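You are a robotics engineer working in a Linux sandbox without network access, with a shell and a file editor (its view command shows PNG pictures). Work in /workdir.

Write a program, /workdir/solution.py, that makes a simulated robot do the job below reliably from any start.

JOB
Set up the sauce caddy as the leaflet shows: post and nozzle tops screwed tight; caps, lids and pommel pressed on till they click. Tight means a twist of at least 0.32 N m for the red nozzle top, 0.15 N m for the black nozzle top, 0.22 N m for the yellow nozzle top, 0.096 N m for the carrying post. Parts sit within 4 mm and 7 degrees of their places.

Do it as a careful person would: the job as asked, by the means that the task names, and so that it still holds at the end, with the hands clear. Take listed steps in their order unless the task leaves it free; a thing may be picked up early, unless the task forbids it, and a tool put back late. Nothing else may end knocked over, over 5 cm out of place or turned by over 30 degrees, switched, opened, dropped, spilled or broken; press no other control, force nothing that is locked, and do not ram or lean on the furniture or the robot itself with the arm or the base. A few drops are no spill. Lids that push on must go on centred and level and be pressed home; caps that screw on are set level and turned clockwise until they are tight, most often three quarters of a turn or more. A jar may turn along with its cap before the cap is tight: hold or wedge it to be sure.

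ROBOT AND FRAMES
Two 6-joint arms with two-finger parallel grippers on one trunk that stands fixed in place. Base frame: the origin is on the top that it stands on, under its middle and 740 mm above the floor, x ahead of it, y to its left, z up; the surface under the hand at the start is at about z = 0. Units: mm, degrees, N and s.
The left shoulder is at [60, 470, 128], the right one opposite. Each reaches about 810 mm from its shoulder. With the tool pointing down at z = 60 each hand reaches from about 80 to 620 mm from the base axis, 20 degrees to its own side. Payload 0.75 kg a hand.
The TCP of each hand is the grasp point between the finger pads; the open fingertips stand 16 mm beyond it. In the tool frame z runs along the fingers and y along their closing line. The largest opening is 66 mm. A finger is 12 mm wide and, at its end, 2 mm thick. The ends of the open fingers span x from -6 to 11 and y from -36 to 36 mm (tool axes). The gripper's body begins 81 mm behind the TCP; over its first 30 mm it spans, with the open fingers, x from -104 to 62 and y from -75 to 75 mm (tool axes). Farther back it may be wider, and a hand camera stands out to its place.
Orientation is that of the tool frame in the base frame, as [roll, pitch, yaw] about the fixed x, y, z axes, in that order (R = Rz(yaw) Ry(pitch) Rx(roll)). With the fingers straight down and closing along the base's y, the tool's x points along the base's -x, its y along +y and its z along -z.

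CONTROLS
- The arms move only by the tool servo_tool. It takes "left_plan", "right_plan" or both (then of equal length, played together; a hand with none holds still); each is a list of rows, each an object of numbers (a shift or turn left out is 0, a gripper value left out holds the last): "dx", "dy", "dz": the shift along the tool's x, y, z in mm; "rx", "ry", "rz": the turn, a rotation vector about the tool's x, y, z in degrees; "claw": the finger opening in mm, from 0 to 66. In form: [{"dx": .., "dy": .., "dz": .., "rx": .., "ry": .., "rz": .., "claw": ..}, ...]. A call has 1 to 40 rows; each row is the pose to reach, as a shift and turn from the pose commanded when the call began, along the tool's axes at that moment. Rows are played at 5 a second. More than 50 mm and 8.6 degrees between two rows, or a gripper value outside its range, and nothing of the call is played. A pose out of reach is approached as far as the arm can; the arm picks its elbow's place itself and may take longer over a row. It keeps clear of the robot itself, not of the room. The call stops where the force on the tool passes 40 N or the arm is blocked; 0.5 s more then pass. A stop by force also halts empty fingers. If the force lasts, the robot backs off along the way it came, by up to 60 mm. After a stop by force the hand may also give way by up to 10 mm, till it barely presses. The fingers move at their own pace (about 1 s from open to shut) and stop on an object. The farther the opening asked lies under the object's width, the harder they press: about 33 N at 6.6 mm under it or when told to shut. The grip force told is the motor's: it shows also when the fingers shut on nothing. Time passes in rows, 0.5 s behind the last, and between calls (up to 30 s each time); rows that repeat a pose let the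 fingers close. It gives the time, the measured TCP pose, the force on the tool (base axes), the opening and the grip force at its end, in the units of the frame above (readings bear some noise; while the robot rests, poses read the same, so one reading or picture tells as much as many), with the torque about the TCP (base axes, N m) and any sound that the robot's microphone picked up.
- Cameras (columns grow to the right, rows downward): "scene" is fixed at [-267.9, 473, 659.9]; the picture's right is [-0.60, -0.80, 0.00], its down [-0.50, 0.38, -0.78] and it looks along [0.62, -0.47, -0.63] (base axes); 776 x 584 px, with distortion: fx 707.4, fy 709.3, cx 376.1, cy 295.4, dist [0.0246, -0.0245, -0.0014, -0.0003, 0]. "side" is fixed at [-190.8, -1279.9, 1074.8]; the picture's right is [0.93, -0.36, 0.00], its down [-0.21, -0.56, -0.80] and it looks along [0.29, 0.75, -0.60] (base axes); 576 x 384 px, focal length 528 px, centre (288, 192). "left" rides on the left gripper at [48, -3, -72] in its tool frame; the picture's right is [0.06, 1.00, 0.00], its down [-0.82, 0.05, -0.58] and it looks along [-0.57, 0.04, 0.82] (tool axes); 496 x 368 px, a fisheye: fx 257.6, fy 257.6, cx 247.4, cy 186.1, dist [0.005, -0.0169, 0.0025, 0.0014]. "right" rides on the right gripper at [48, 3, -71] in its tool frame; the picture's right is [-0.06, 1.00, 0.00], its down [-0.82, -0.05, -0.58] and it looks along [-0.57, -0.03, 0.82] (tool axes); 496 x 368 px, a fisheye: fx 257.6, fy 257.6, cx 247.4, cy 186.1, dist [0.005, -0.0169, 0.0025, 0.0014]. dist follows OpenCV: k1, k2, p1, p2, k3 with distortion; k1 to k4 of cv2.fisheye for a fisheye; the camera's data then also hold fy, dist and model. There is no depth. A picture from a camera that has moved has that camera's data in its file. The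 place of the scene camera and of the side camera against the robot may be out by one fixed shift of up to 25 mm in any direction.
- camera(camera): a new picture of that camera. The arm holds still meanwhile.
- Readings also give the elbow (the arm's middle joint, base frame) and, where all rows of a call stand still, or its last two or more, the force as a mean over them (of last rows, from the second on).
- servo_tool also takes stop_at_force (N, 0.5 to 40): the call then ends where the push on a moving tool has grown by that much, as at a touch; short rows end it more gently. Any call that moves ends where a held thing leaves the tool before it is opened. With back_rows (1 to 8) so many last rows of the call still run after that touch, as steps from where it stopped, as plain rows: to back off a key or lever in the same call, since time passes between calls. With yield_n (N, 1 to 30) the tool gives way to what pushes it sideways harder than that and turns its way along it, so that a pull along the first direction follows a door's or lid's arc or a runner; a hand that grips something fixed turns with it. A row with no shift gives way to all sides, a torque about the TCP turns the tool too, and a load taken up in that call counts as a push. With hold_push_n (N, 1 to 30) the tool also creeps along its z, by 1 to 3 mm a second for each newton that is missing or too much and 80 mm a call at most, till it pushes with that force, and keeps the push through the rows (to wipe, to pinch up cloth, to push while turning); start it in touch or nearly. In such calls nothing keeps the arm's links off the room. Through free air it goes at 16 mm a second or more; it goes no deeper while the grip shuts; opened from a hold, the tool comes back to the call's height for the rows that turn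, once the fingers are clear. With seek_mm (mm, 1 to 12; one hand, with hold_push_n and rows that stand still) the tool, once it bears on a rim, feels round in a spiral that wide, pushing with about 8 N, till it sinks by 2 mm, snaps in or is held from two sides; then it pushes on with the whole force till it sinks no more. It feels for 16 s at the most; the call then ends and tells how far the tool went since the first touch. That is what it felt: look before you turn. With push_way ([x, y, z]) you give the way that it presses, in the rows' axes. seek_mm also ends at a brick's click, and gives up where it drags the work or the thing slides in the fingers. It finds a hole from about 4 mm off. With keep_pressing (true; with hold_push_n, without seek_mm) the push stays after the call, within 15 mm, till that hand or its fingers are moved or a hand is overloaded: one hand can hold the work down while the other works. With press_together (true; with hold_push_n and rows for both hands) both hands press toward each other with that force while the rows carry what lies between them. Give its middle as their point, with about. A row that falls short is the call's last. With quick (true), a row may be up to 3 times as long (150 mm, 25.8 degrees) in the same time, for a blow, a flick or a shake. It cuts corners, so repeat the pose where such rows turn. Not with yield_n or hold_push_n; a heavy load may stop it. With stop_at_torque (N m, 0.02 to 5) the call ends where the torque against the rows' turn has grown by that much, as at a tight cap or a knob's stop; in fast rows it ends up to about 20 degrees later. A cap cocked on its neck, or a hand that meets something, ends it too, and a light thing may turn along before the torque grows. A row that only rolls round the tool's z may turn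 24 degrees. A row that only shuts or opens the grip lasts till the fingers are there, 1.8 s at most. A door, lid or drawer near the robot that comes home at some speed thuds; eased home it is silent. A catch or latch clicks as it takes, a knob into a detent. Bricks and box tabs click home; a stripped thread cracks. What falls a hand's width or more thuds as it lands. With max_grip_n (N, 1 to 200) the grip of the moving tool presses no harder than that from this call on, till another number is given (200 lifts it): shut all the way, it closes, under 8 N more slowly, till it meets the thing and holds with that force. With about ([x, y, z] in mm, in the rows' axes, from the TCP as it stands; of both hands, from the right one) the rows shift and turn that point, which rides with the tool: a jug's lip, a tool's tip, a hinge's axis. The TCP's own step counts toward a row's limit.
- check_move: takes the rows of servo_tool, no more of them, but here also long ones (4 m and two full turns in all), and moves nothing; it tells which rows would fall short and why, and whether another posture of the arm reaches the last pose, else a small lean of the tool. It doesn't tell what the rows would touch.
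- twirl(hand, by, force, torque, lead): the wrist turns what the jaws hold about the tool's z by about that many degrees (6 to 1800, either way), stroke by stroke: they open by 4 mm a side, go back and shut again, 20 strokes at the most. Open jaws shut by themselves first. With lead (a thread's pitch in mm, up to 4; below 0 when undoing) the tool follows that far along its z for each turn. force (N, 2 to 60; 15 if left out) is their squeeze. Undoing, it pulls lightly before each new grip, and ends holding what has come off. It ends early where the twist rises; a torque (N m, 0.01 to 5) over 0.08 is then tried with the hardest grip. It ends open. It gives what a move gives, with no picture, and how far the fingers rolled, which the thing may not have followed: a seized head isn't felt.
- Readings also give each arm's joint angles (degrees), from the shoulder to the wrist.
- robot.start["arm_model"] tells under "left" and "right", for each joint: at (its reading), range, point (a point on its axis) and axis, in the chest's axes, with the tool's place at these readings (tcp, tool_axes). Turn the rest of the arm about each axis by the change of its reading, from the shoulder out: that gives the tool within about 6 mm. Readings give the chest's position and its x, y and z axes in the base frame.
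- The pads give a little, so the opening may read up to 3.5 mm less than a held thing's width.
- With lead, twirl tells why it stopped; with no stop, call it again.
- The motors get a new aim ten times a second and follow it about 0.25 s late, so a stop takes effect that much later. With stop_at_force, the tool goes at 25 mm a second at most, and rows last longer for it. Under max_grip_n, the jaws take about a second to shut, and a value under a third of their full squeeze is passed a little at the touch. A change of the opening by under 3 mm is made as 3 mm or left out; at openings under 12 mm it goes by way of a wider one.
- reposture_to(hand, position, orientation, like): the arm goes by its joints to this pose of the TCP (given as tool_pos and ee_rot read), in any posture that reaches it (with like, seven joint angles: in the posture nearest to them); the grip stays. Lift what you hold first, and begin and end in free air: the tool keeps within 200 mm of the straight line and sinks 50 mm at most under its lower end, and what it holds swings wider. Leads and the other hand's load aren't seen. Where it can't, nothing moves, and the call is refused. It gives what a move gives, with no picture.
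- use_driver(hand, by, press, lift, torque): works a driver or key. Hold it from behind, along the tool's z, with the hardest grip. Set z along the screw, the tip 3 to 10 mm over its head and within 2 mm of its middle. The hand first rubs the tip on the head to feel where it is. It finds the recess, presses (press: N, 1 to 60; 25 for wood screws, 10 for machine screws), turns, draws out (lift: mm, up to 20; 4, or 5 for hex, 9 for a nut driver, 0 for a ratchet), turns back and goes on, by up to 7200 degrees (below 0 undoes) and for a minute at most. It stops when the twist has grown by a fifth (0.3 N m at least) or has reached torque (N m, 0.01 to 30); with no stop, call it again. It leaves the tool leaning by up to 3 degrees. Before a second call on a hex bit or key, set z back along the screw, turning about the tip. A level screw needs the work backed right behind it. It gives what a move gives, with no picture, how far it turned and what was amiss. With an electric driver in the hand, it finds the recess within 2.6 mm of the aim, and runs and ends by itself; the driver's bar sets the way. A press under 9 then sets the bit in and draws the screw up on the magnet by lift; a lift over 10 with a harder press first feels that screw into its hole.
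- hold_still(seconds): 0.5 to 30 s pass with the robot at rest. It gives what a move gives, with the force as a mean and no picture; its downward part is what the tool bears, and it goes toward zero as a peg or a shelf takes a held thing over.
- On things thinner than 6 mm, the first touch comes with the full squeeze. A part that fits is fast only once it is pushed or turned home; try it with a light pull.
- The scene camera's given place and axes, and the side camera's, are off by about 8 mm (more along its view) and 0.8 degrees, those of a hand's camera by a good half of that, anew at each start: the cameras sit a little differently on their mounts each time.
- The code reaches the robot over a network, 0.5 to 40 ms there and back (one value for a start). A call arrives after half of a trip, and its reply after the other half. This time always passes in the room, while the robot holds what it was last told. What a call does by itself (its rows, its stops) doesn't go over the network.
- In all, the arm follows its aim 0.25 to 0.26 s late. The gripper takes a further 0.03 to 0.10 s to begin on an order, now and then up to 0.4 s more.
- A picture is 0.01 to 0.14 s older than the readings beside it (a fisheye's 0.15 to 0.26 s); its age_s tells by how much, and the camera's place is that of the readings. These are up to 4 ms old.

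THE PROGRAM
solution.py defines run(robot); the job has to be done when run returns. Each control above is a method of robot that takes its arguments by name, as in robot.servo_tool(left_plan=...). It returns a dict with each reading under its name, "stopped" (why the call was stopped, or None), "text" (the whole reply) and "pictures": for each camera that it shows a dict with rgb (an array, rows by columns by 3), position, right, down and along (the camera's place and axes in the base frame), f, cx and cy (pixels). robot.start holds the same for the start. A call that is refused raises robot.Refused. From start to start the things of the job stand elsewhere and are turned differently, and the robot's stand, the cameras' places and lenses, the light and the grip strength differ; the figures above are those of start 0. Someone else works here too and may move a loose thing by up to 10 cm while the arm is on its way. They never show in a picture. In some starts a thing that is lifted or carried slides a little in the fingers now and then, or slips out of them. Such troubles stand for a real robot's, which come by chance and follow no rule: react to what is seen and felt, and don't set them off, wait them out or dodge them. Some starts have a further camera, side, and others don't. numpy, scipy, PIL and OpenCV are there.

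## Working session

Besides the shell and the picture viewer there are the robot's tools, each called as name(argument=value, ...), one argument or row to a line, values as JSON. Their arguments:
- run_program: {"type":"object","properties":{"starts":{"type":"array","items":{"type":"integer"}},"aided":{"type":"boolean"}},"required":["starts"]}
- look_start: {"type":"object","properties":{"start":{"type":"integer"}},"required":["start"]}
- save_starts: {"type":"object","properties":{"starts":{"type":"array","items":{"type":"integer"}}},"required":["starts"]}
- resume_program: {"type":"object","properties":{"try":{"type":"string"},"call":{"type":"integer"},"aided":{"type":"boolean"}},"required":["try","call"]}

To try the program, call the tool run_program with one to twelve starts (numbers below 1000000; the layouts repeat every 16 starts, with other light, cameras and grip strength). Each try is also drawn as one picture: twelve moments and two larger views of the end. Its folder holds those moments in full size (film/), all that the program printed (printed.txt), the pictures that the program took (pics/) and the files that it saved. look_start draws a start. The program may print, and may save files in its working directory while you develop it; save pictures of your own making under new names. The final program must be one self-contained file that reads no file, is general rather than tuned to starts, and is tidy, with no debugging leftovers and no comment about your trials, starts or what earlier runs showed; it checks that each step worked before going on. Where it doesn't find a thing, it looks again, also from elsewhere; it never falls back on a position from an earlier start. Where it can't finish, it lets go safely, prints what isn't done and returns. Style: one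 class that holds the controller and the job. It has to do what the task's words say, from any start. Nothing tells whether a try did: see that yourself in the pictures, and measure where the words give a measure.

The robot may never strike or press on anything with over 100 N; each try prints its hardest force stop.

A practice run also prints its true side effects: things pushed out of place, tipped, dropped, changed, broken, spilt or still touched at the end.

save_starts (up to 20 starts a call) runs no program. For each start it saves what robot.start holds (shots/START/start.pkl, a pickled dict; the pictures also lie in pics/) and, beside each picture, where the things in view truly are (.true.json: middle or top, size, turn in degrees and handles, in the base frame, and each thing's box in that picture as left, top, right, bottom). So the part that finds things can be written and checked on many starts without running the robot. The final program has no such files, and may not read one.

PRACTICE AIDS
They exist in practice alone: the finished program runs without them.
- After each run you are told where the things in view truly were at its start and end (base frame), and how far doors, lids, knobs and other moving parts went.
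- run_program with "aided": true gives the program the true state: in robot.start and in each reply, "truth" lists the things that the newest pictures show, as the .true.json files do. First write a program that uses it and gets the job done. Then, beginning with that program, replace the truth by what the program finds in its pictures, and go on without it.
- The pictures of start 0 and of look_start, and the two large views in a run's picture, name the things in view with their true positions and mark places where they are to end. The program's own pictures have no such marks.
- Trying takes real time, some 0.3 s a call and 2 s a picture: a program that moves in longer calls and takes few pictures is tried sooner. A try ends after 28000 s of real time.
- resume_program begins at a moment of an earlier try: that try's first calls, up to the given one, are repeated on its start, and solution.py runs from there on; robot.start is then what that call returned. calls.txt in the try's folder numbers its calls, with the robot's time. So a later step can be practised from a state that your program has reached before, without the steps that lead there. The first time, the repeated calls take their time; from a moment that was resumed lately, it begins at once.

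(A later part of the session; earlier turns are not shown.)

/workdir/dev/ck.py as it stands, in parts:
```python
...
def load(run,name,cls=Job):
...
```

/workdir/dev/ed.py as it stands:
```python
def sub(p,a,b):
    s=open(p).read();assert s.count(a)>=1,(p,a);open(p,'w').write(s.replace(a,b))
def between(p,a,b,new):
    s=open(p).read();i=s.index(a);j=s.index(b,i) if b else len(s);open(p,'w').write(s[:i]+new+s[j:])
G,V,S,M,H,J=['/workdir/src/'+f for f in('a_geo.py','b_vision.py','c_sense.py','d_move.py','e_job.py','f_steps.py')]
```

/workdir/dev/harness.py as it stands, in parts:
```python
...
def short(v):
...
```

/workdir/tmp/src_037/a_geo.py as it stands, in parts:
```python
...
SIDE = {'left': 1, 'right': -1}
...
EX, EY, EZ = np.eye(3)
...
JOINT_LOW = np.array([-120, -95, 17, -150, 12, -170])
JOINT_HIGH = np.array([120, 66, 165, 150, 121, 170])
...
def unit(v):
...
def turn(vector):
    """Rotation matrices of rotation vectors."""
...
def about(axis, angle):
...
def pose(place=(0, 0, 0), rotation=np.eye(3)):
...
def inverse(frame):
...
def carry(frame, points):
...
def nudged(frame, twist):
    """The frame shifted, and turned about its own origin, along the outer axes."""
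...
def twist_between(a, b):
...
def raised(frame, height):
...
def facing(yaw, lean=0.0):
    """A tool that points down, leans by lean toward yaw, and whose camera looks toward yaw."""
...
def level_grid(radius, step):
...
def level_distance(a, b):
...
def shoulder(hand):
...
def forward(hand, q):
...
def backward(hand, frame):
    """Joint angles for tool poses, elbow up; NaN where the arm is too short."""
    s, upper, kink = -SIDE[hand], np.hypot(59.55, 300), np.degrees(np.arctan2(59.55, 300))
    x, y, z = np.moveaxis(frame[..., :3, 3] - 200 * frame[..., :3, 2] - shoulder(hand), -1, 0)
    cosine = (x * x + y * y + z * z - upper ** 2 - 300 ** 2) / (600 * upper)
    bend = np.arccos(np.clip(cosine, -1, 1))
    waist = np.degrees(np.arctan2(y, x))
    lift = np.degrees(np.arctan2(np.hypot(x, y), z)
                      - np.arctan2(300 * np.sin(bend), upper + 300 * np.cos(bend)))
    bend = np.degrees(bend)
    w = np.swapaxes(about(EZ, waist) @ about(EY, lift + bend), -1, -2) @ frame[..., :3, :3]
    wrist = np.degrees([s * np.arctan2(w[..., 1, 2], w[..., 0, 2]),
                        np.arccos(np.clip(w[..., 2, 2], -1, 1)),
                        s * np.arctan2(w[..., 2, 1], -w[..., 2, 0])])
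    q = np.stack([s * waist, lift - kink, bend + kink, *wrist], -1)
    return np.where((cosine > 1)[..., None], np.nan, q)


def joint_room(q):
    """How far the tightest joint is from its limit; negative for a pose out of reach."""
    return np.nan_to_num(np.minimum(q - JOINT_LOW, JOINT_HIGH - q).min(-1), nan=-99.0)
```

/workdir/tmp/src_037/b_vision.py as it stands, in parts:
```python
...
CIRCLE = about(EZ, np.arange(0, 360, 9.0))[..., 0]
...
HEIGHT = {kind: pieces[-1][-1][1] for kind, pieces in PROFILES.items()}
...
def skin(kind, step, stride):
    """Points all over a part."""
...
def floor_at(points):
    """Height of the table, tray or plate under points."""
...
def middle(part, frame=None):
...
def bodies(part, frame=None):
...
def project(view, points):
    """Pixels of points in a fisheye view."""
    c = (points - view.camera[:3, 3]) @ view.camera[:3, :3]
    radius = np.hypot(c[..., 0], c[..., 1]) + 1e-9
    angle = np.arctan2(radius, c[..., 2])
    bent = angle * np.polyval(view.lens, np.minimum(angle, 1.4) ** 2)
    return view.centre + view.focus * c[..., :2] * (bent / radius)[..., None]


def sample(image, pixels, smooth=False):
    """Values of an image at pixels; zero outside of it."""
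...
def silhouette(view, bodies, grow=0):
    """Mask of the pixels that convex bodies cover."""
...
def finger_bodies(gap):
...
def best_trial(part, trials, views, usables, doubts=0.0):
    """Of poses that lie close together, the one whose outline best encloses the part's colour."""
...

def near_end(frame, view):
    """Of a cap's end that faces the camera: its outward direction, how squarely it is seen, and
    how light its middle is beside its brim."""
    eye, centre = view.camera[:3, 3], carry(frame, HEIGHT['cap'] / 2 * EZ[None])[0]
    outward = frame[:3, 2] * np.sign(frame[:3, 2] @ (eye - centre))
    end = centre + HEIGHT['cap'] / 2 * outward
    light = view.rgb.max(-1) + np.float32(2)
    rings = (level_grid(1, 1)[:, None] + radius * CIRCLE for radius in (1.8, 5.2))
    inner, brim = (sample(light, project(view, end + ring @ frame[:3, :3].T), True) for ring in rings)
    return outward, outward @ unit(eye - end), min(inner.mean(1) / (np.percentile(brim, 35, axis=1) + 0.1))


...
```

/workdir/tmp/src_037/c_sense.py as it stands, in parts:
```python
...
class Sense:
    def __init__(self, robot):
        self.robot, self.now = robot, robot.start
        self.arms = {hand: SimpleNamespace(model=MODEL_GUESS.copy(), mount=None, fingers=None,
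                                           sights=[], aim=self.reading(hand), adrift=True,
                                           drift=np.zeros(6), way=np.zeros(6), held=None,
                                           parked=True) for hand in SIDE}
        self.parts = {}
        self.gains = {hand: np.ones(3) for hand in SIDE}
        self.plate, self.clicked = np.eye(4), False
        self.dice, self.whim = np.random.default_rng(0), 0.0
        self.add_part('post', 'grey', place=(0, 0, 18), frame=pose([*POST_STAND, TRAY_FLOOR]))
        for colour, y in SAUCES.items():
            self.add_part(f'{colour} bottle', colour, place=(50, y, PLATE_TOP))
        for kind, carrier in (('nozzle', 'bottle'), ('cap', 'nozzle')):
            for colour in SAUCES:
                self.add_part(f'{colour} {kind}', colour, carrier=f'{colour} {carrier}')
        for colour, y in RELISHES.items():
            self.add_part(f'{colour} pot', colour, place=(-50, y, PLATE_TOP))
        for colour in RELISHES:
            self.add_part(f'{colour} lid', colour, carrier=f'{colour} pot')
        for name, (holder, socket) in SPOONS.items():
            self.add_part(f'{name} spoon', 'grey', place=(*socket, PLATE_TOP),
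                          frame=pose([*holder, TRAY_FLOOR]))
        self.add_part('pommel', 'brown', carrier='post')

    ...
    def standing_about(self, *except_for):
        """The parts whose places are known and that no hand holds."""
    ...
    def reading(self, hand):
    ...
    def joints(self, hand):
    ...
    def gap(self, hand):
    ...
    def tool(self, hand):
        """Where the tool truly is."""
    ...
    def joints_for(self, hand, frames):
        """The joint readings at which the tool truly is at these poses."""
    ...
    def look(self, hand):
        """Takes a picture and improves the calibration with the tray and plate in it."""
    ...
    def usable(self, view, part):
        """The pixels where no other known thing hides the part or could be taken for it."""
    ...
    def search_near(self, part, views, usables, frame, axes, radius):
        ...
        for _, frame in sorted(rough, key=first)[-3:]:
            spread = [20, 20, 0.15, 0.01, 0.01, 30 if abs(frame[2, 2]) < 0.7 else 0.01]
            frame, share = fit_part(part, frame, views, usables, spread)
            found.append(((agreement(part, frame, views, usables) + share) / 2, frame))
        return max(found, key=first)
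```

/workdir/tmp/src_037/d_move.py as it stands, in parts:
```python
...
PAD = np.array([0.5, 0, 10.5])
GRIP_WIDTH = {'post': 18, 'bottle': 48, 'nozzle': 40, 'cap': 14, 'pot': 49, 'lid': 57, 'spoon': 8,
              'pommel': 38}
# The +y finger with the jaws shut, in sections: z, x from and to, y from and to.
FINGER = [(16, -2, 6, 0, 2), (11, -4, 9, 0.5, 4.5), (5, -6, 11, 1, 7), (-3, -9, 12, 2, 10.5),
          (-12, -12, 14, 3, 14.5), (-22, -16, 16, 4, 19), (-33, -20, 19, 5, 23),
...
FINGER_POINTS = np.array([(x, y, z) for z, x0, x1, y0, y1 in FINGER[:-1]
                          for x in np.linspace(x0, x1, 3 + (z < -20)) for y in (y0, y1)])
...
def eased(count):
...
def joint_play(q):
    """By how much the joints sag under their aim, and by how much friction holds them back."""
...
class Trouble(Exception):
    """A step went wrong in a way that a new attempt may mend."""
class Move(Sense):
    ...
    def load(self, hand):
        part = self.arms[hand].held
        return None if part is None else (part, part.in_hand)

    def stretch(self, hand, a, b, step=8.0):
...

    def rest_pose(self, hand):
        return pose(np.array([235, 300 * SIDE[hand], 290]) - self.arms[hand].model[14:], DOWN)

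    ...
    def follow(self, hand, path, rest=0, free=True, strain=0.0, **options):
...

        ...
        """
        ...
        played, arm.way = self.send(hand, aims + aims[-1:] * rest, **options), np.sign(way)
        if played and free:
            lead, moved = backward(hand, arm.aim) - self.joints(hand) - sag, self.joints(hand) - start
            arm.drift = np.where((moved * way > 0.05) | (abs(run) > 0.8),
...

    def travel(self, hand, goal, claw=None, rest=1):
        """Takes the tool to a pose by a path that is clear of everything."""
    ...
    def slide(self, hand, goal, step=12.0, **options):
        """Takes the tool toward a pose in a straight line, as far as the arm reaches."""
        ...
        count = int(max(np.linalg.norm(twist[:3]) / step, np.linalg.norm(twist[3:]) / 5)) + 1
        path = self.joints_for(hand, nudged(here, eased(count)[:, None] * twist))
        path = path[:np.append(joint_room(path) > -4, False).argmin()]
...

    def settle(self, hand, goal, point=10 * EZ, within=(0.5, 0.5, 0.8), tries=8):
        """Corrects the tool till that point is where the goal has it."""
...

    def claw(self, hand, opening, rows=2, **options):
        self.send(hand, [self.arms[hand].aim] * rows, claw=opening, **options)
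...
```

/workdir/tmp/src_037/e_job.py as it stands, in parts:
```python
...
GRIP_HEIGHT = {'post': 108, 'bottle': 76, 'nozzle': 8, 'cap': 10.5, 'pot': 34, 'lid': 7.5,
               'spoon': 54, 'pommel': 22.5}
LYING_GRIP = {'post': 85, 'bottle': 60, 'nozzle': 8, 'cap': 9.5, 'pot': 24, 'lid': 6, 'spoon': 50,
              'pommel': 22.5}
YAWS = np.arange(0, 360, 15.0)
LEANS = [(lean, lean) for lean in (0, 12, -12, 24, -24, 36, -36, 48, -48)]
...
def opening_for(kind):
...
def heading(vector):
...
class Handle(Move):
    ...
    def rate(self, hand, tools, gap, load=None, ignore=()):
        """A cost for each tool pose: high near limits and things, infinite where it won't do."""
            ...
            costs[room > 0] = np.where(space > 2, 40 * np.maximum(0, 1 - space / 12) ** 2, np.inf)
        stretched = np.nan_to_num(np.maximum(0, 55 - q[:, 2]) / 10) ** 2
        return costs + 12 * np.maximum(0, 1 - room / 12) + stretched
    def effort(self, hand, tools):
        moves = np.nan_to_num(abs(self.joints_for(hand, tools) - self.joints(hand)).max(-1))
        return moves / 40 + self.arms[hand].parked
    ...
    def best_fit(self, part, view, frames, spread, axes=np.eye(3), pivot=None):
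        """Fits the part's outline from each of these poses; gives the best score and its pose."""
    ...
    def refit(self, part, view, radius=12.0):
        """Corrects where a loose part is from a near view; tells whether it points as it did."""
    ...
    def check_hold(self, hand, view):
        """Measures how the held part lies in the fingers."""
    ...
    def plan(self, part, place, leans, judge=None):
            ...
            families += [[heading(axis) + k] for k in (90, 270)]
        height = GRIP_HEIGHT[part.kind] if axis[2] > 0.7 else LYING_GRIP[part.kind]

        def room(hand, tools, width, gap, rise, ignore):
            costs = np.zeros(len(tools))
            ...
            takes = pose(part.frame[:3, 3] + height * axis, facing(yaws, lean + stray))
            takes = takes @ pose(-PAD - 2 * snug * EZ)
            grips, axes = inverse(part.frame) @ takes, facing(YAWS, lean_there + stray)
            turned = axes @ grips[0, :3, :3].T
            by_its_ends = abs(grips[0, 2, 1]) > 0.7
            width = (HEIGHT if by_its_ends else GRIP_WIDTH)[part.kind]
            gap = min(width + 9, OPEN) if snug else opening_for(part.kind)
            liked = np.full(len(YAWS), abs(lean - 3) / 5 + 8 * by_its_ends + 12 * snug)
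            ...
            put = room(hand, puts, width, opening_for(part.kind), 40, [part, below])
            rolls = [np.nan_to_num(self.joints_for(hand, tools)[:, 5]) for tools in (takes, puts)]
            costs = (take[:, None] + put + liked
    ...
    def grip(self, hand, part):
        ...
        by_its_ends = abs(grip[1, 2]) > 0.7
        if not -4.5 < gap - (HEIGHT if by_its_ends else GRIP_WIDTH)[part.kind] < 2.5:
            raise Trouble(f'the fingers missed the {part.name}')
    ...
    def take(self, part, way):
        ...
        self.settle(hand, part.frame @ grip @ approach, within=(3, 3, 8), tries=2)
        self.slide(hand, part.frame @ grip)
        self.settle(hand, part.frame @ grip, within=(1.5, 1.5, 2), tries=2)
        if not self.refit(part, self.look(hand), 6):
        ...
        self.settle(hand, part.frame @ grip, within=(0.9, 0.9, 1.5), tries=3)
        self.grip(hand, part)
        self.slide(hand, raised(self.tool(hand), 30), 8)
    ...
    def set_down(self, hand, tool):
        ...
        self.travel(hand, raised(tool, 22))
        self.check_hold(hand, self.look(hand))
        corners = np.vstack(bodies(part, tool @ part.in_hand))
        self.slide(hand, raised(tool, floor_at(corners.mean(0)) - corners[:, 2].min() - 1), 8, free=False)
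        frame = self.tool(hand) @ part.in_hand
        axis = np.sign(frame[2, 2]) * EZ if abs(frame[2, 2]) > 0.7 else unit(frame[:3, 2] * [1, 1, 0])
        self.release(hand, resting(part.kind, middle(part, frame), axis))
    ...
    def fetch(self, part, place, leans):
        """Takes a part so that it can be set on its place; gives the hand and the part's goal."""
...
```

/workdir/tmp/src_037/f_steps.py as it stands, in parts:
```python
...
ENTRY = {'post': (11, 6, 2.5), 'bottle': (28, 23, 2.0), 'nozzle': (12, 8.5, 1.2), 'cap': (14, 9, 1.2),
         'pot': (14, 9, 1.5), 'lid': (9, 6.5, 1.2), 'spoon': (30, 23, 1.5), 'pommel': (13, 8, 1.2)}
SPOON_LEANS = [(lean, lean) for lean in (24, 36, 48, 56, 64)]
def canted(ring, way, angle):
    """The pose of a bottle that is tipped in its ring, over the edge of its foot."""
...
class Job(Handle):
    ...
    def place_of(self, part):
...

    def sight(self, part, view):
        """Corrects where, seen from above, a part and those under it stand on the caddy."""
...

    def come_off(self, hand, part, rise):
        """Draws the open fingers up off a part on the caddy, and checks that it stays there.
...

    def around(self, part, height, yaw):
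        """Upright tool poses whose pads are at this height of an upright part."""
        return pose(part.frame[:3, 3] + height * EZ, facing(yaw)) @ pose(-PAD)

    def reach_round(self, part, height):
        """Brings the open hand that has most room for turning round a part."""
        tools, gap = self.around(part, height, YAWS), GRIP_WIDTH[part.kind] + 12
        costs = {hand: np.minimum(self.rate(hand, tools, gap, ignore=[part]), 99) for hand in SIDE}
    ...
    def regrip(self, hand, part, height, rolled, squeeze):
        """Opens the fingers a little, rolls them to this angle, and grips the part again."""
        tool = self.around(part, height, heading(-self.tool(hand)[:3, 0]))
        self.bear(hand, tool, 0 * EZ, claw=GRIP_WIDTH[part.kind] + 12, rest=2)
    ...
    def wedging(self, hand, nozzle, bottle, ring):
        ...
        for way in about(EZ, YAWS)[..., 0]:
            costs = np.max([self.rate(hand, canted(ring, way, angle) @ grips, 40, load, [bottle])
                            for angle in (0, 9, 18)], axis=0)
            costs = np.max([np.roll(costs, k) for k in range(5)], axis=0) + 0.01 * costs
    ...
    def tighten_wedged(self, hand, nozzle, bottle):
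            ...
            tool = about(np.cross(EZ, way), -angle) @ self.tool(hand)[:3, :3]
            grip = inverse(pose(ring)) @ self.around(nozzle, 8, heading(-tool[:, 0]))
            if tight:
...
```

View /workdir/tmp/a.png

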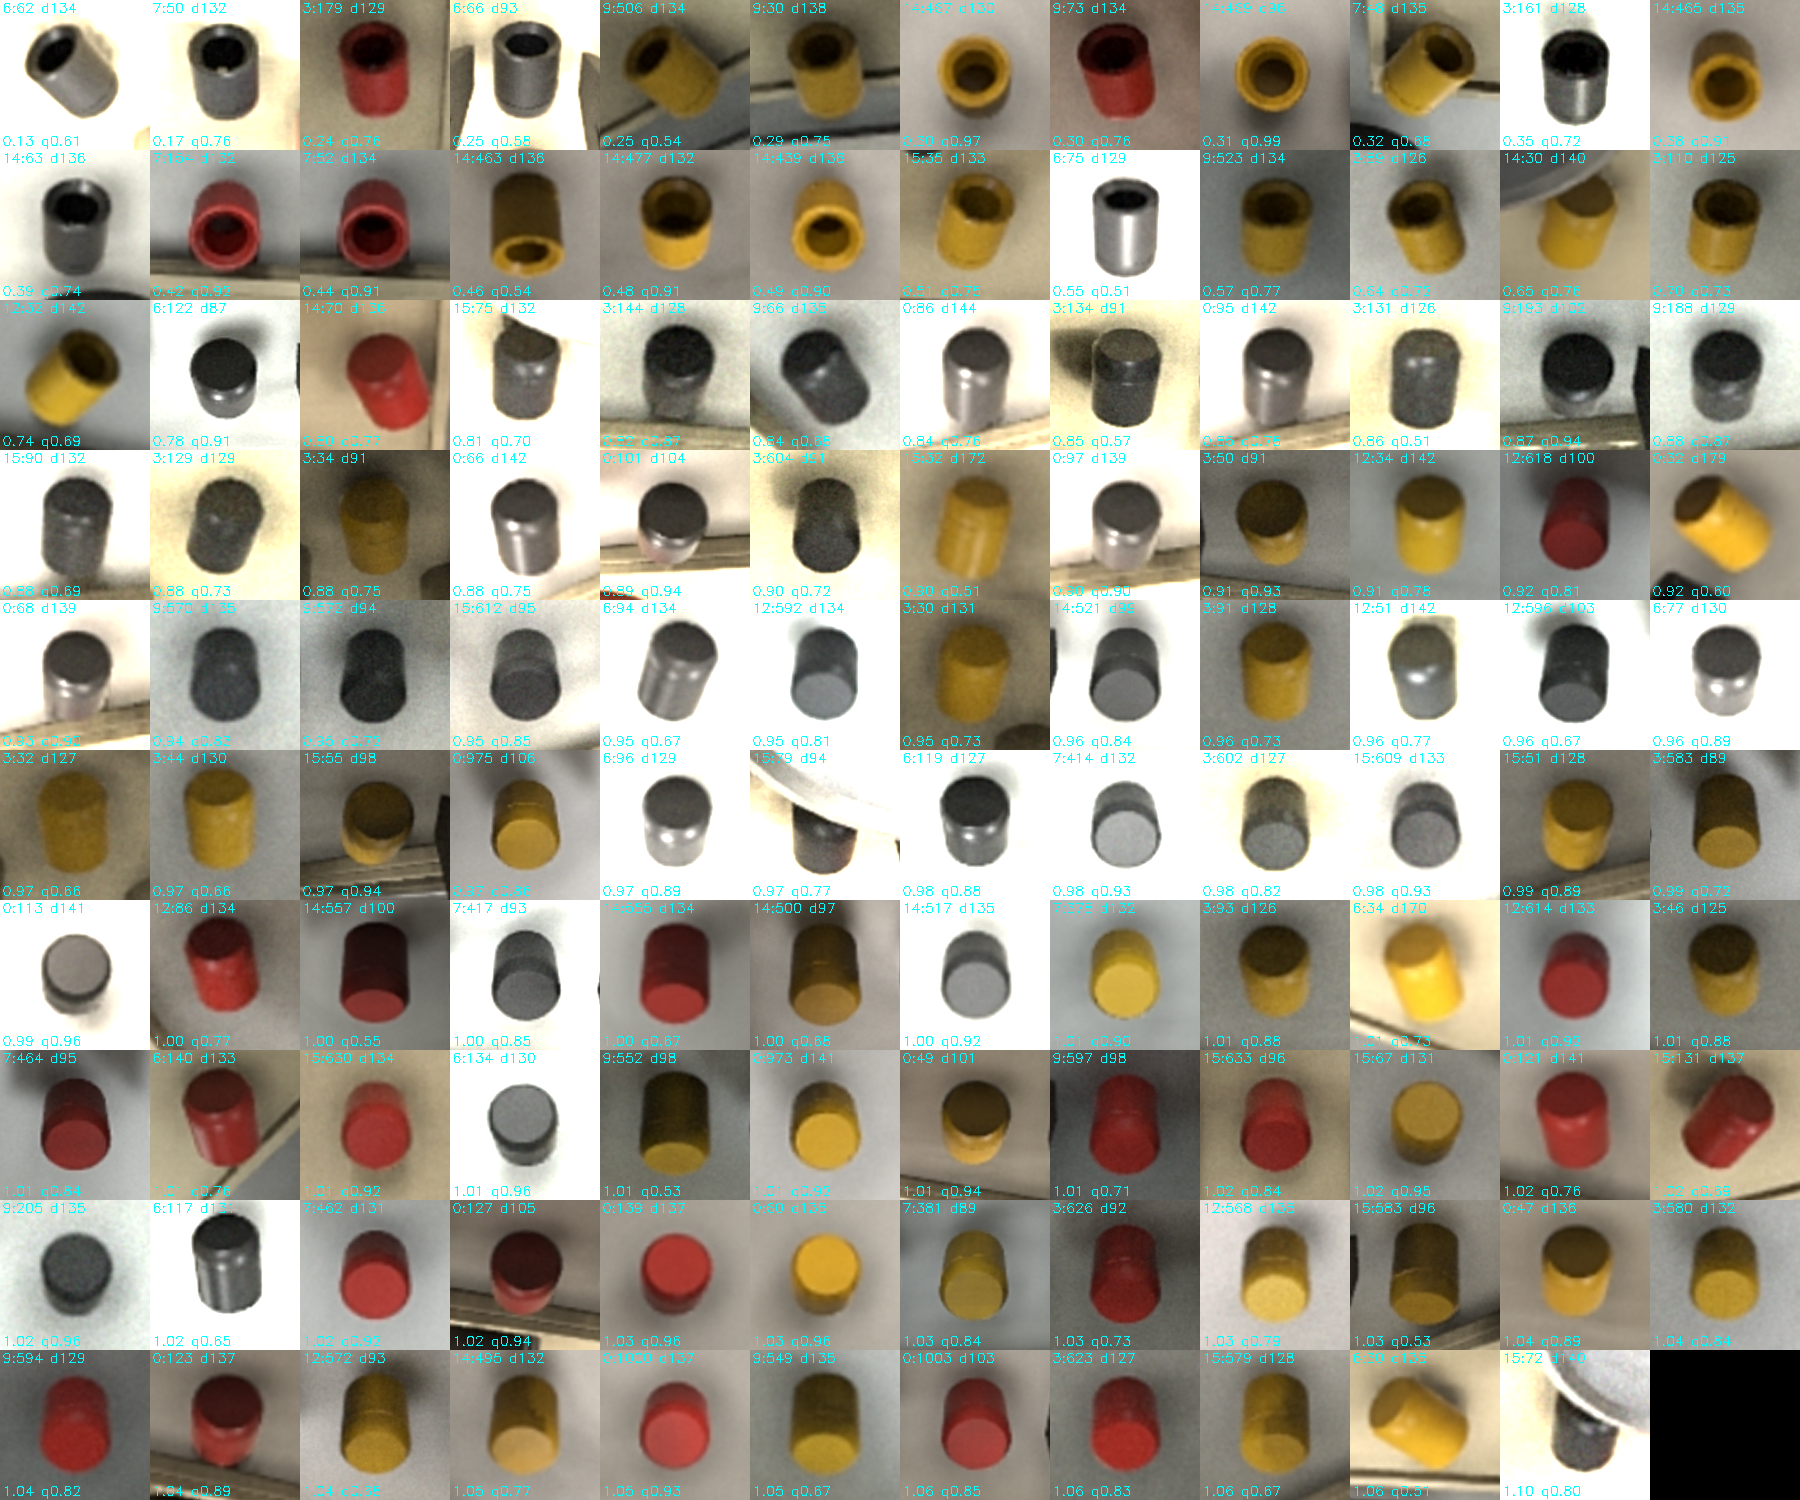

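```bash
cd /workdir/dev; cat > t42.py <<'E'
"joint leads per call"
from ck import *
def rd(r,h): return pose(r[h+'_tool_pos'],Rotation.from_euler('xyz',r[h+'_ee_rot'],degrees=True).as_matrix())
def calls(run):
    D=pickle.load(open(f'/workdir/runs/{run}/log.pkl','rb'));aim={h:rd(D['start'],h) for h in SIDE};prev=D['start'];out=[]
    for e in D['log']:
        if e['name']=='camera': continue
        r,k=e['r'],e['k'];h='left' if 'left_plan' in k or k.get('hand')=='left' else 'right';a0=aim[h]
        if e['name']=='reposture_to': aim[h]=pose(k['position'],Rotation.from_euler('xyz',k['orientation'],degrees=True).as_matrix());rows=0
        else:
            p=k[h+'_plan'];rows=len(p);l=p[-1]
            aim[h]=aim[h]@pose([l.get(x,0) for x in('dx','dy','dz')],turn([l.get(x,0) for x in('rx','ry','rz')]))
        bad=bool(r['stopped']) or 'out of reach' in r['text']
        if bad: aim[h]=rd(r,h)
        q=backward(h,rd(r,h));q0=backward(h,rd(prev,h))
        J=twist_between(forward(h,q),forward(h,q+.01*np.eye(6)))/.01
        tau=np.degrees(J[:,:3]@np.array(r[h+'_force']))/1000+J[:,3:]@np.array(r[h+'_moment'])
        out.append(SimpleNamespace(n=e['n'],h=h,q=q,dq=q-q0,lead=backward(h,aim[h])-q,da=backward(h,aim[h])-backward(h,a0),tau=tau,rows=rows,bad=bad,F=np.array(r[h+'_force']),J=J));prev=r
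    return out
if __name__=='__main__':
    np.set_printoptions(precision=2)
    for e in calls(sys.argv[1]):
        if int(sys.argv[2])<=e.n<=int(sys.argv[3]): print(e.n,e.rows,'dq',e.dq[[0,1,2,4]],'lead',e.lead[[0,1,2,4]],'-tau/K',(-e.tau/STIFFNESS)[[0,1,2,4]],'diff',(e.lead+e.tau/STIFFNESS)[[0,1,2,4]])
    print(e.q,joint_play(e.q))
E
python t42.py 037_start12 259 305 | cut -c1-200
```

```text
259 23 dq [  8.72  32.57 -25.43 -21.11] lead [ 0.26 -0.43 -1.03  0.27] -tau/K [ 1.67 -0.39 -1.06 -4.81] diff [-1.41 -0.04  0.03  5.07]
261 2 dq [  5.88   8.11 -10.24   3.72] lead [-0.35 -0.25 -1.36  0.32] -tau/K [ 1.14 -0.43 -1.14 -5.88] diff [-1.49  0.18 -0.21  6.19]
262 1 dq [-0.93  0.03  2.09 -2.05] lead [-0.16 -2.21 -0.29 -0.37] -tau/K [-0.7   0.16  1.13  6.62] diff [ 0.54 -2.37 -1.42 -7.  ]
263 1 dq [ 0.45 -0.62  0.84 -0.99] lead [ 0.06 -1.97 -0.78  0.29] -tau/K [-1.31  0.18  1.17  6.75] diff [ 1.37 -2.16 -1.95 -6.46]
264 1 dq [ 0.02  0.49 -1.41  1.37] lead [-0.23 -0.67 -0.58 -0.06] -tau/K [ 0.75 -0.36 -1.07 -5.51] diff [-0.98 -0.3   0.49  5.46]
265 1 dq [-0.27  0.03  0.43 -0.43] lead [ 0.   -2.53  0.62 -0.7 ] -tau/K [-1.23  0.16  0.96  5.64] diff [ 1.23 -2.69 -0.34 -6.34]
266 1 dq [ 0.16 -0.34  0.86 -0.81] lead [ 0.31 -2.49  0.24 -0.17] -tau/K [-0.92  0.18  1.19  6.82] diff [ 1.23 -2.67 -0.94 -7.  ]
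267 1 dq [ 0.23 -0.01 -0.52  1.02] lead [ 0.14 -0.86 -0.33 -0.31] -tau/K [ 1.68 -0.46 -1.06 -5.02] diff [-1.54 -0.4   0.72  4.71]
268 1 dq [-0.05  0.06 -0.12 -0.25] lead [-0.21 -0.87  0.64 -0.92] -tau/K [0.09 0.46 0.42 0.75] diff [-0.31 -1.33  0.23 -1.68]
269 4 dq [-0.04 -0.09  1.71 -2.58] lead [-0.29 -0.91  1.35 -0.72] -tau/K [-1.03  1.3   1.57  5.27] diff [ 0.74 -2.21 -0.22 -5.99]
270 3 dq [-0.17 -0.11 -1.88  2.7 ] lead [-0.12 -0.62 -1.07  0.4 ] -tau/K [ 0.55 -0.31 -0.91 -4.62] diff [-0.66 -0.32 -0.15  5.02]
271 1 dq [-0.05  0.29 -0.29  0.17] lead [ 0.27 -0.73  0.37 -0.51] -tau/K [-0.63  0.53  0.47  0.88] diff [ 0.9  -1.25 -0.1  -1.39]
272 1 dq [ 0.14 -0.35  1.55 -1.09] lead [ 0.27 -2.04 -0.46  0.04] -tau/K [-1.53  0.16  1.13  6.52] diff [ 1.8  -2.2  -1.59 -6.48]
273 1 dq [ 0.04 -0.04 -0.84  0.76] lead [ 0.11 -0.18 -1.18  0.18] -tau/K [ 1.02 -0.44 -1.11 -5.41] diff [-0.91  0.26 -0.07  5.59]
274 1 dq [-0.03  0.22 -0.23 -0.48] lead [ 0.02 -0.11 -0.87  0.08] -tau/K [ 0.52  0.25 -0.06 -1.53] diff [-0.5  -0.36 -0.81  1.61]
275 1 dq [ 0.04  0.61 -0.04  0.94] lead [ 0.09 -0.65  0.13 -0.25] -tau/K [ 0.5  -0.   -0.6  -3.62] diff [-0.41 -0.65  0.72  3.37]
276 1 dq [ 0.01 -0.41  0.14 -0.63] lead [-0.04 -2.35  0.26 -0.66] -tau/K [-1.4   0.17  1.14  6.62] diff [ 1.37 -2.52 -0.88 -7.29]
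277 1 dq [-0.01 -0.25  0.35 -0.53] lead [-0.09 -2.23  0.05 -0.18] -tau/K [-1.57  0.18  1.21  7.04] diff [ 1.48 -2.41 -1.17 -7.22]
278 4 dq [-0.   -0.07  1.41 -1.78] lead [-0.14 -0.44  0.58 -0.04] -tau/K [-1.16  1.31  1.55  5.02] diff [ 1.02 -1.75 -0.97 -5.07]
279 3 dq [ 0.04  0.22 -2.5   3.25] lead [-0.19 -0.64 -1.22  0.53] -tau/K [ 0.17 -0.45 -0.92 -4.17] diff [-0.36 -0.19 -0.3   4.7 ]
280 1 dq [-0.04  0.01  0.26 -0.49] lead [-0.24 -2.25  0.11 -0.33] -tau/K [-0.92  0.18  1.05  6.07] diff [ 0.67 -2.43 -0.93 -6.4 ]
281 1 dq [-0.11  0.03  0.64 -0.54] lead [-0.19 -2.33  0.09 -0.29] -tau/K [-1.6   0.06  1.1   6.82] diff [ 1.41 -2.38 -1.01 -7.11]
282 4 dq [-0.01 -0.54  1.93 -2.2 ] lead [ 0.12 -1.84  0.3  -0.17] -tau/K [-0.93  0.54  1.29  6.07] diff [ 1.05 -2.39 -0.99 -6.24]
283 3 dq [ 0.03  0.24 -3.08  3.23] lead [ 0.1  -0.49 -0.92  0.42] -tau/K [ 0.45 -0.4  -1.01 -4.95] diff [-0.36 -0.09  0.09  5.37]
284 3 dq [-5.4  -8.55 11.04 -3.09] lead [ 0.11 -1.26 -1.76  0.76] -tau/K [-0.83  0.14  1.1   5.73] diff [ 0.94 -1.4  -2.85 -4.98]
286 2 dq [  5.84   8.99 -11.93   4.15] lead [-0.14 -0.18 -1.62  0.41] -tau/K [ 1.16 -0.42 -1.08 -5.45] diff [-1.3   0.24 -0.55  5.87]
287 1 dq [-0.72  0.08  1.57 -1.83] lead [-0.03 -2.18 -0.2  -0.28] -tau/K [-1.32  0.16  1.12  6.58] diff [ 1.29 -2.34 -1.32 -6.86]
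288 1 dq [ 0.61 -0.19  0.39 -0.13] lead [-0.05 -2.43  0.11 -0.48] -tau/K [-1.62  0.16  1.12  6.71] diff [ 1.57 -2.59 -1.02 -7.19]
289 1 dq [-0.35 -0.11  0.27 -0.29] lead [-0.2  -2.57  0.14 -0.39] -tau/K [-0.66  0.13  1.05  6.13] diff [ 0.47 -2.7  -0.91 -6.52]
290 1 dq [-0.03 -0.08 -0.01  0.45] lead [ 0.17 -2.62  0.19 -0.39] -tau/K [-1.06 -0.38  0.29  3.55] diff [ 1.23 -2.24 -0.1  -3.94]
291 1 dq [ 0.08 -0.39  0.27 -0.87] lead [ 0.21 -2.28 -0.04 -0.25] -tau/K [-1.44  0.28  1.24  6.83] diff [ 1.65 -2.57 -1.28 -7.07]
292 1 dq [ 0.19 -0.11  0.32  0.08] lead [ 0.07 -0.26 -1.3   0.54] -tau/K [ 1.35 -0.06 -0.56 -3.38] diff [-1.28 -0.21 -0.74  3.92]
293 1 dq [ 0.01  0.5  -0.62  0.65] lead [-0.33 -0.31 -1.22  0.32] -tau/K [ 1.24 -0.35 -1.05 -5.39] diff [-1.57  0.03 -0.17  5.71]
294 4 dq [-0.23  0.05  1.26 -1.72] lead [-0.26 -1.95  0.46 -0.65] -tau/K [-1.33  0.25  0.85  4.35] diff [ 1.07 -2.2  -0.39 -5.  ]
295 3 dq [ 0.01 -0.09 -2.3   2.62] lead [-0.03 -1.85 -1.52  0.54] -tau/K [ 0.15 -0.7  -0.44 -0.07] diff [-0.18 -1.15 -1.08  0.61]
296 1 dq [-0.01  0.07 -0.04 -0.49] lead [ 0.01 -2.03  0.52 -0.53] -tau/K [-0.42  0.31  0.87  4.33] diff [ 0.43 -2.34 -0.34 -4.86]
297 1 dq [ 0.01 -0.08  1.78 -1.18] lead [ 0.06 -2.13  0.07 -0.06] -tau/K [-0.59  0.21  1.05  5.88] diff [ 0.65 -2.35 -0.98 -5.95]
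298 1 dq [ 0.01  0.08 -0.47  0.71] lead [ 0.09 -2.32 -0.63  0.06] -tau/K [-0.51 -0.54 -0.15  1.27] diff [ 0.6  -1.78 -0.48 -1.22]
299 1 dq [-0.01 -0.31  0.44 -0.76] lead [ 0.13 -2.2  -0.33  0.21] -tau/K [-1.61  0.13  1.01  5.91] diff [ 1.74 -2.33 -1.33 -5.7 ]
300 4 dq [ 0.11  0.24  0.47 -0.99] lead [ 0.07 -0.71  0.92 -0.39] -tau/K [-0.16  0.96  0.96  2.54] diff [ 0.23 -1.67 -0.04 -2.94]
301 3 dq [ 0.06 -0.21 -2.03  2.99] lead [-0.23 -2.06 -1.32  0.42] -tau/K [-0.27 -0.72 -0.36  0.58] diff [ 0.04 -1.34 -0.96 -0.16]
302 1 dq [-0.09 -0.04  1.95 -1.99] lead [-0.27 -0.35 -1.42  0.56] -tau/K [-0.72  0.32  0.55  2.36] diff [ 0.45 -0.67 -1.97 -1.8 ]
303 1 dq [-0.03  0.14 -1.65  1.23] lead [-0.27 -0.35 -1.3   0.2 ] -tau/K [ 0.08 -0.36 -1.   -4.99] diff [-0.35  0.01 -0.3   5.19]
304 1 dq [ 0.04 -0.11  1.26 -1.2 ] lead [-0.19 -0.41 -1.01  0.32] -tau/K [0.08 0.31 0.43 1.47] diff [-0.28 -0.71 -1.44 -1.15]
305 4 dq [-0.09  0.26  0.49 -1.42] lead [-0.22 -0.48  0.21  0.11] -tau/K [-0.79  1.04  1.2   3.8 ] diff [ 0.57 -1.52 -0.99 -3.69]
[ 44.12 -20.44  98.65  -0.78 100.44  44.36] (array([ 0.  , -0.51, -0.45,  0.  ,  0.  ,  0.  ]), array([0.12, 0.42, 0.36, 0.14, 0.18, 0.12]))
```

```bash
cd /workdir/dev; cat > e1.py <<'E'
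from ed import *
# A: no NaN, lean at the end of the reach
sub(G,'"""Joint angles for tool poses, elbow up; NaN where the arm is too short."""','"""Joint angles for tool poses, elbow up; the elbow is straight where the arm is too short."""')
sub(G,"""    q = np.stack([s * waist, lift - kink, bend + kink, *wrist], -1)
    return np.where((cosine > 1)[..., None], np.nan, q)
""","""    return np.stack([s * waist, lift - kink, bend + kink, *wrist], -1)
""")
sub(G,"return np.nan_to_num(np.minimum(q - JOINT_LOW, JOINT_HIGH - q).min(-1), nan=-99.0)","return np.minimum(q - JOINT_LOW, JOINT_HIGH - q).min(-1)")
sub(H,"stretched = np.nan_to_num(np.maximum(0, 55 - q[:, 2]) / 10) ** 2","stretched = (np.maximum(0, 55 - q[:, 2]) / 10) ** 2")
sub(H,"moves = np.nan_to_num(abs(self.joints_for(hand, tools) - self.joints(hand)).max(-1))","moves = abs(self.joints_for(hand, tools) - self.joints(hand)).max(-1)")
sub(H,"rolls = [np.nan_to_num(self.joints_for(hand, tools)[:, 5]) for tools in (takes, puts)]","rolls = [self.joints_for(hand, tools)[:, 5] for tools in (takes, puts)]")
sub(M,"FINGER = [(16, -2, 6, 0, 2),","FINGER = [(16.5, -2, 8, 0, 2),")
sub(M,"""    def rest_pose(self, hand):""",'''    def within_reach(self, hand, tools):
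        """The poses, leaned a little about the pads where else the elbow would be nearly straight."""
        pads, axes = (tools @ pose(PAD))[..., :3, 3], tools[..., :3, :3]
        back = (200 + PAD[2]) * axes[..., 2]
        arm = pads - back + self.arms[hand].model[14:] - shoulder(hand)
        lever = np.cross(back, unit(arm))
        excess = np.maximum(np.linalg.norm(arm, axis=-1) - 595, 0)
        lean = np.minimum(np.degrees(excess / (np.linalg.norm(lever, axis=-1) + 1)), 6)
        return pose(pads, about(unit(lever), lean) @ axes) @ pose(-PAD)

    def rest_pose(self, hand):''')
sub(M,"path = self.joints_for(hand, nudged(here, eased(count)[:, None] * twist))","path = self.joints_for(hand, self.within_reach(hand, nudged(here, eased(count)[:, None] * twist)))")
sub(M,"        if played and free:\n","        if played and free and not self.bears(hand):\n")
between(M,"    def settle(self","    def claw(",'''    def bears(self, hand):
        """Whether the tool is pushed upward by more than the joints' friction explains."""
        return self.now[hand + '_force'][2] > 10.5

    def settle(self, hand, goal, point=10 * EZ, within=(0.5, 0.5, 0.8), tries=8):
        """Corrects the tool till that point is where the goal has it, or over what is in the way."""
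        for _ in range(tries):
            miss = self.miss(hand, goal, point)
            if self.bears(hand) and miss[2] < 6:
                goal = raised(goal, max(miss[2], 0) + 1.5)
            elif (abs(miss) < within).all():
                break
            self.slide(hand, goal)
        return goal

''')
sub(V,"(agreement","(agreement") if 0 else None
sub(S,"spread = [20, 20, 0.15, 0.01,","spread = [20, 20, 0.35, 0.01,")
sub(S,"""        return view

    def place_view""","""        arm.view = view
        return view

    def place_view""")
sub(S,"sights=[], aim=self.reading(hand), adrift=True,","view=None, sights=[], aim=self.reading(hand), adrift=True,")

# B: grips that keep the fingertips off the floor
sub(H,"LYING_GRIP = {'post': 85, 'bottle': 60, 'nozzle': 8, 'cap': 9.5,","LYING_GRIP = {'post': 85, 'bottle': 60, 'nozzle': 8, 'cap': 11,")
sub(H,"'spoon': 54,","'spoon': 47,")
sub(H,"""            takes = takes @ pose(-PAD - 2 * snug * EZ)
""","""            takes = takes @ pose(-PAD - 2 * snug * EZ)
            takes = raised(takes, max(0, floor + 1.5 - carry(takes[0], FINGER_POINTS * [1, 0, 1])[:, 2].min()))
""")
sub(H,"""        height = GRIP_HEIGHT[part.kind] if axis[2] > 0.7 else LYING_GRIP[part.kind]
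""","""        height = GRIP_HEIGHT[part.kind] if axis[2] > 0.7 else LYING_GRIP[part.kind]
        floor = np.vstack(bodies(part))[:, 2].min()
""")
sub(H,"""        if not -4.5 < gap - (HEIGHT if by_its_ends else GRIP_WIDTH)[part.kind] < 2.5:""",
"""        width = (HEIGHT if by_its_ends else GRIP_WIDTH)[part.kind]
        if self.now['stopped'] or not -4.5 < gap - width < 2.5:""")
between(H,"        self.slide(hand, part.frame @ grip)\n","        self.grip(hand, part)",'''        self.slide(hand, raised(part.frame @ grip, 1.5))
        self.settle(hand, raised(part.frame @ grip, 1.5), within=(1.5, 1.5, 2.5), tries=2)
        if not self.refit(part, self.look(hand), 6):
            self.slide(hand, self.tool(hand) @ approach)
            return False
        self.settle(hand, part.frame @ grip, within=(0.9, 0.9, 1.5), tries=4)
''')
sub(H,"""        self.check_hold(hand, self.look(hand))
        corners = np.vstack(bodies(part, tool @ part.in_hand))
        self.slide(hand, raised(tool, floor_at(corners.mean(0)) - corners[:, 2].min() - 1), 8, free=False)
""","""        self.check_hold(hand, self.look(hand))
        corners = np.vstack(bodies(part, tool @ part.in_hand))
        lowest = min(corners[:, 2].min(), carry(tool, FINGER_POINTS)[:, 2].min() - 1)
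        self.slide(hand, raised(tool, floor_at(corners.mean(0)) - lowest - 1), 8, free=False)
""")
# cap ends must be in plain view
sub(V,"def near_end(frame, view):","def near_end(frame, view, usable):")
sub(V,"""    return outward, outward @ unit(eye - end), min(inner.mean(1) / (np.percentile(brim, 35, axis=1) + 0.1))""",
"""    hidden = sample(usable, project(view, end + 5.2 * CIRCLE @ frame[:3, :3].T)).min() == 0
    squareness = 0 if hidden else outward @ unit(eye - end)
    return outward, squareness, min(inner.mean(1) / (np.percentile(brim, 35, axis=1) + 0.1))""")
sub(H,"near_end(frame, view)","near_end(frame, view, self.usable(view, part))")
sub(H,"""        part = self.arms[hand].held
        pads, grip = view.tool @ pose(PAD), pose(-PAD) @ part.in_hand
""","""        part = self.arms[hand].held
        pads, grip = view.tool @ pose(PAD), pose(-PAD) @ part.in_hand
""")
E
python e1.py; grep -n "settle(" ../src/*.py
```

```text
../src/d_move.py:307:    def settle(self, hand, goal, point=10 * EZ, within=(0.5, 0.5, 0.8), tries=8):
../src/e_job.py:346:        self.settle(hand, part.frame @ grip @ approach, within=(3, 3, 8), tries=2)
../src/e_job.py:348:        self.settle(hand, raised(part.frame @ grip, 1.5), within=(1.5, 1.5, 2.5), tries=2)
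../src/e_job.py:352:        self.settle(hand, part.frame @ grip, within=(0.9, 0.9, 1.5), tries=4)
../src/f_steps.py:85:            self.settle(hand, raised(tool, rim + 5), foot, within=(0.6, 0.6, 2), tries=7)
../src/f_steps.py:154:        self.settle(hand, raised(tool, 9), 16 * EZ, within=(0.8, 0.8, 2))
../src/f_steps.py:177:        self.settle(hand, tool, within=(1.5, 1.5, 3), tries=3)
../src/f_steps.py:186:        self.settle(hand, tool, within=(0.8, 0.8, 1.8), tries=4)
```

```bash
cd /workdir/dev; cat > e2.py <<'E'
from ed import *
sub(M,"""            self.slide(hand, goal)
        return goal
""","""            self.slide(hand, goal)
""")
between(J,"    def sight(self","    def come_off(",'''    def base_of(self, part):
        """The place on the plate over which a part belongs."""
        return self.place_of(part) if part.carrier is None else self.base_of(self.parts[part.carrier])

    def sight(self, part, view):
        """Corrects where, seen from above, a part and those under it stand on the caddy."""
        base, offsets = self.base_of(part), level_grid(4, 1)
        spots = base + (part.frame[2, 3] - base[2]) * EZ + offsets[np.hypot(*offsets[:, :2].T) < 4.2]
        rough = best_trial(part, pose(spots, part.frame[:3, :3]), [view], [self.usable(view, part)])[1]
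        score, frame = self.best_fit(part, view, [part.frame, rough], [1, 1, 0.1, 0.01, 0.01, 0.01])
        if score > 0.5 and level_distance(frame[:3, 3], base) < 5.5:
            shift = pose((frame - part.frame)[:3, 3] * [1, 1, 0])
            for other in self.standing_about():
                if other is part or other.placed and level_distance(middle(other), frame[:3, 3]) < 15:
                    other.frame = shift @ other.frame
        return score

    def lookout(self, hand, part, over):
        """A pose near over from which fingers and held part leave the carrier in plain view."""
        arm, carrier = self.arms[hand], self.parts[part.carrier]
        shifts = (level_grid(75, 25) + np.array([0, 20, 45, 75, 110])[:, None, None] * EZ).reshape(-1, 3)
        tools = pose(shifts) @ over
        view = SimpleNamespace(**{**vars(arm.view), 'camera': nudged(arm.mount, arm.model[8:14])})
        free = 1 - silhouette(view, finger_bodies(self.gap(hand)) + bodies(part, part.in_hand), 6)
        free[:25] = free[-25:] = free[:, :60] = free[:, -60:] = 0
        points = carry(inverse(tools) @ carrier.frame, skin(carrier.kind, 20, 3))
        hidden = 1 - sample(free, project(view, points)).mean(1)
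        costs = 25 * hidden + np.linalg.norm(shifts, axis=1) / 25
        return tools[(costs + self.rate(hand, tools, self.gap(hand), self.load(hand))).argmin()]

    def size_up(self, hand, part, over):
        """Measures the held part, and its carrier, and brings the tool to the pose over."""
        carrier = None if part.carrier == 'post' else self.parts.get(part.carrier)
        self.travel(hand, over if carrier is None else self.lookout(hand, part, over))
        view = self.look(hand)
        self.check_hold(hand, view)
        if carrier is not None:
            if self.sight(carrier, view) < 0.3:
                raise Trouble(f'the {carrier.name} is not in its place')
            self.travel(hand, over, rest=0)

    def insert(self, part):
        """Takes a part and lowers it toward its place till its foot has got past the rim there.

        Where it lands on the rim, it is tried next where the opening then most likely is.
        Gives the hand and the tool's pose at which the part would be home.
        """
        rim, entered, play = ENTRY[part.kind]
        hover, *stages = [40, 34.5, 29, 24.5, 20] if part.kind == 'spoon' else [rim + 5, entered - 3]
        hand, goal = self.fetch(part, self.place_of(part), SPOON_LEANS if part.kind == 'spoon' else LEANS)
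        offsets = level_grid(4 * play, play / 3)
        chances = (1 + np.sum(offsets ** 2, axis=1) / (1.3 * play) ** 2) ** -2.5

        def fits(spots):
            return np.exp(-(level_distance(spots[..., None, :], offsets) / play) ** 4)

        def tool_at(offset):
            return pose(self.place_of(part) + offset, goal[:3, :3]) @ inverse(part.in_hand)

        self.clicked = False
        for tried in range(16):
            if tried % 4 == 0:
                self.size_up(hand, part, tool_at((hover + 9) * EZ))
            offset = offsets[(fits(offsets) @ chances).argmax()]
            tool, foot = tool_at(offset), part.in_hand[:3, 3]
            self.settle(hand, raised(tool, hover), foot, within=(0.6, 0.6, 2.5), tries=6)
            spot = offset + self.miss(hand, tool, foot)
            for height in stages:
                self.slide(hand, raised(tool, height), 5, free=False, rest=1)
                miss = self.miss(hand, tool, foot)
                if miss[2] > height + 3:
                    break
            print('   entered', offset, spot, miss)
            if miss[2] < entered:
                return hand, pose(miss * [1, 1, 0]) @ tool
            chances *= 1 - 0.8 * fits(spot)
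            self.slide(hand, raised(tool, hover + 7), rest=1)
        raise Trouble(f'the {part.name} does not go in')

''')
sub(J,"'lid': (9, 6.5, 1.2)","'lid': (9, 6, 1.0)")
sub(J,'''    def around(self, part, height, yaw):
        """Upright tool poses whose pads are at this height of an upright part."""
        return pose(part.frame[:3, 3] + height * EZ, facing(yaw)) @ pose(-PAD)
''','''    def around(self, hand, part, height, yaw):
        """Upright tool poses whose pads are at this height of an upright part."""
        return self.within_reach(hand, pose(part.frame[:3, 3] + height * EZ, facing(yaw)) @ pose(-PAD))
''')
between(J,"        tools, gap = self.around(part, height, YAWS)","        self.settle(hand, tool, within=(1.5, 1.5, 3)",'''        tools = {hand: self.around(hand, part, height, YAWS) for hand in SIDE}
        costs = {hand: np.minimum(self.rate(hand, tools[hand], GRIP_WIDTH[part.kind] + 12, ignore=[part]), 99)
                 + 200 * np.hypot(*tools[hand][:, :2, 2].T) for hand in SIDE}
        hand = min(SIDE, key=lambda h: costs[h].mean() + 2 * self.arms[h].parked)
        tool = tools[hand][(costs[hand] + 2 * self.effort(hand, tools[hand])).argmin()]
        if np.linalg.norm(self.miss(hand, tool)) > 15:
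            self.travel(hand, self.within_reach(hand, raised(tool, 15)), claw=opening_for(part.kind))
''')
sub(J,"self.around(part, height, heading(","self.around(hand, part, height, heading(")
sub(J,"self.around(nozzle, 8, heading(","self.around(hand, nozzle, 8, heading(")
sub(J,"self.rate(hand, canted(ring, way, angle) @ grips, 40, load, [bottle])\n                            for angle in (0, 9, 18)]","self.rate(hand, canted(ring, way, angle) @ grips, 40, load, [bottle])\n                            for angle in (3, 10, 18)]")
E
python e2.py; grep -n "around(" ../src/*.py; python -c "
from ck import *
print(skin('bottle',20,3).shape,skin('pot',20,3).shape,skin('nozzle',20,3).shape)"
```

```text
../src/f_steps.py:175:    def around(self, hand, part, height, yaw):
../src/f_steps.py:181:        tools = {hand: self.around(hand, part, height, YAWS) for hand in SIDE}
../src/f_steps.py:193:        tool = self.around(hand, part, height, heading(-self.tool(hand)[:3, 0]))
../src/f_steps.py:196:        tool = self.around(hand, part, height, heading(-self.tool(hand)[:3, 0]))
../src/f_steps.py:257:            grip = inverse(pose(ring)) @ self.around(hand, nozzle, 8, heading(-tool[:, 0]))
(161, 3) (54, 3) (135, 3)
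```

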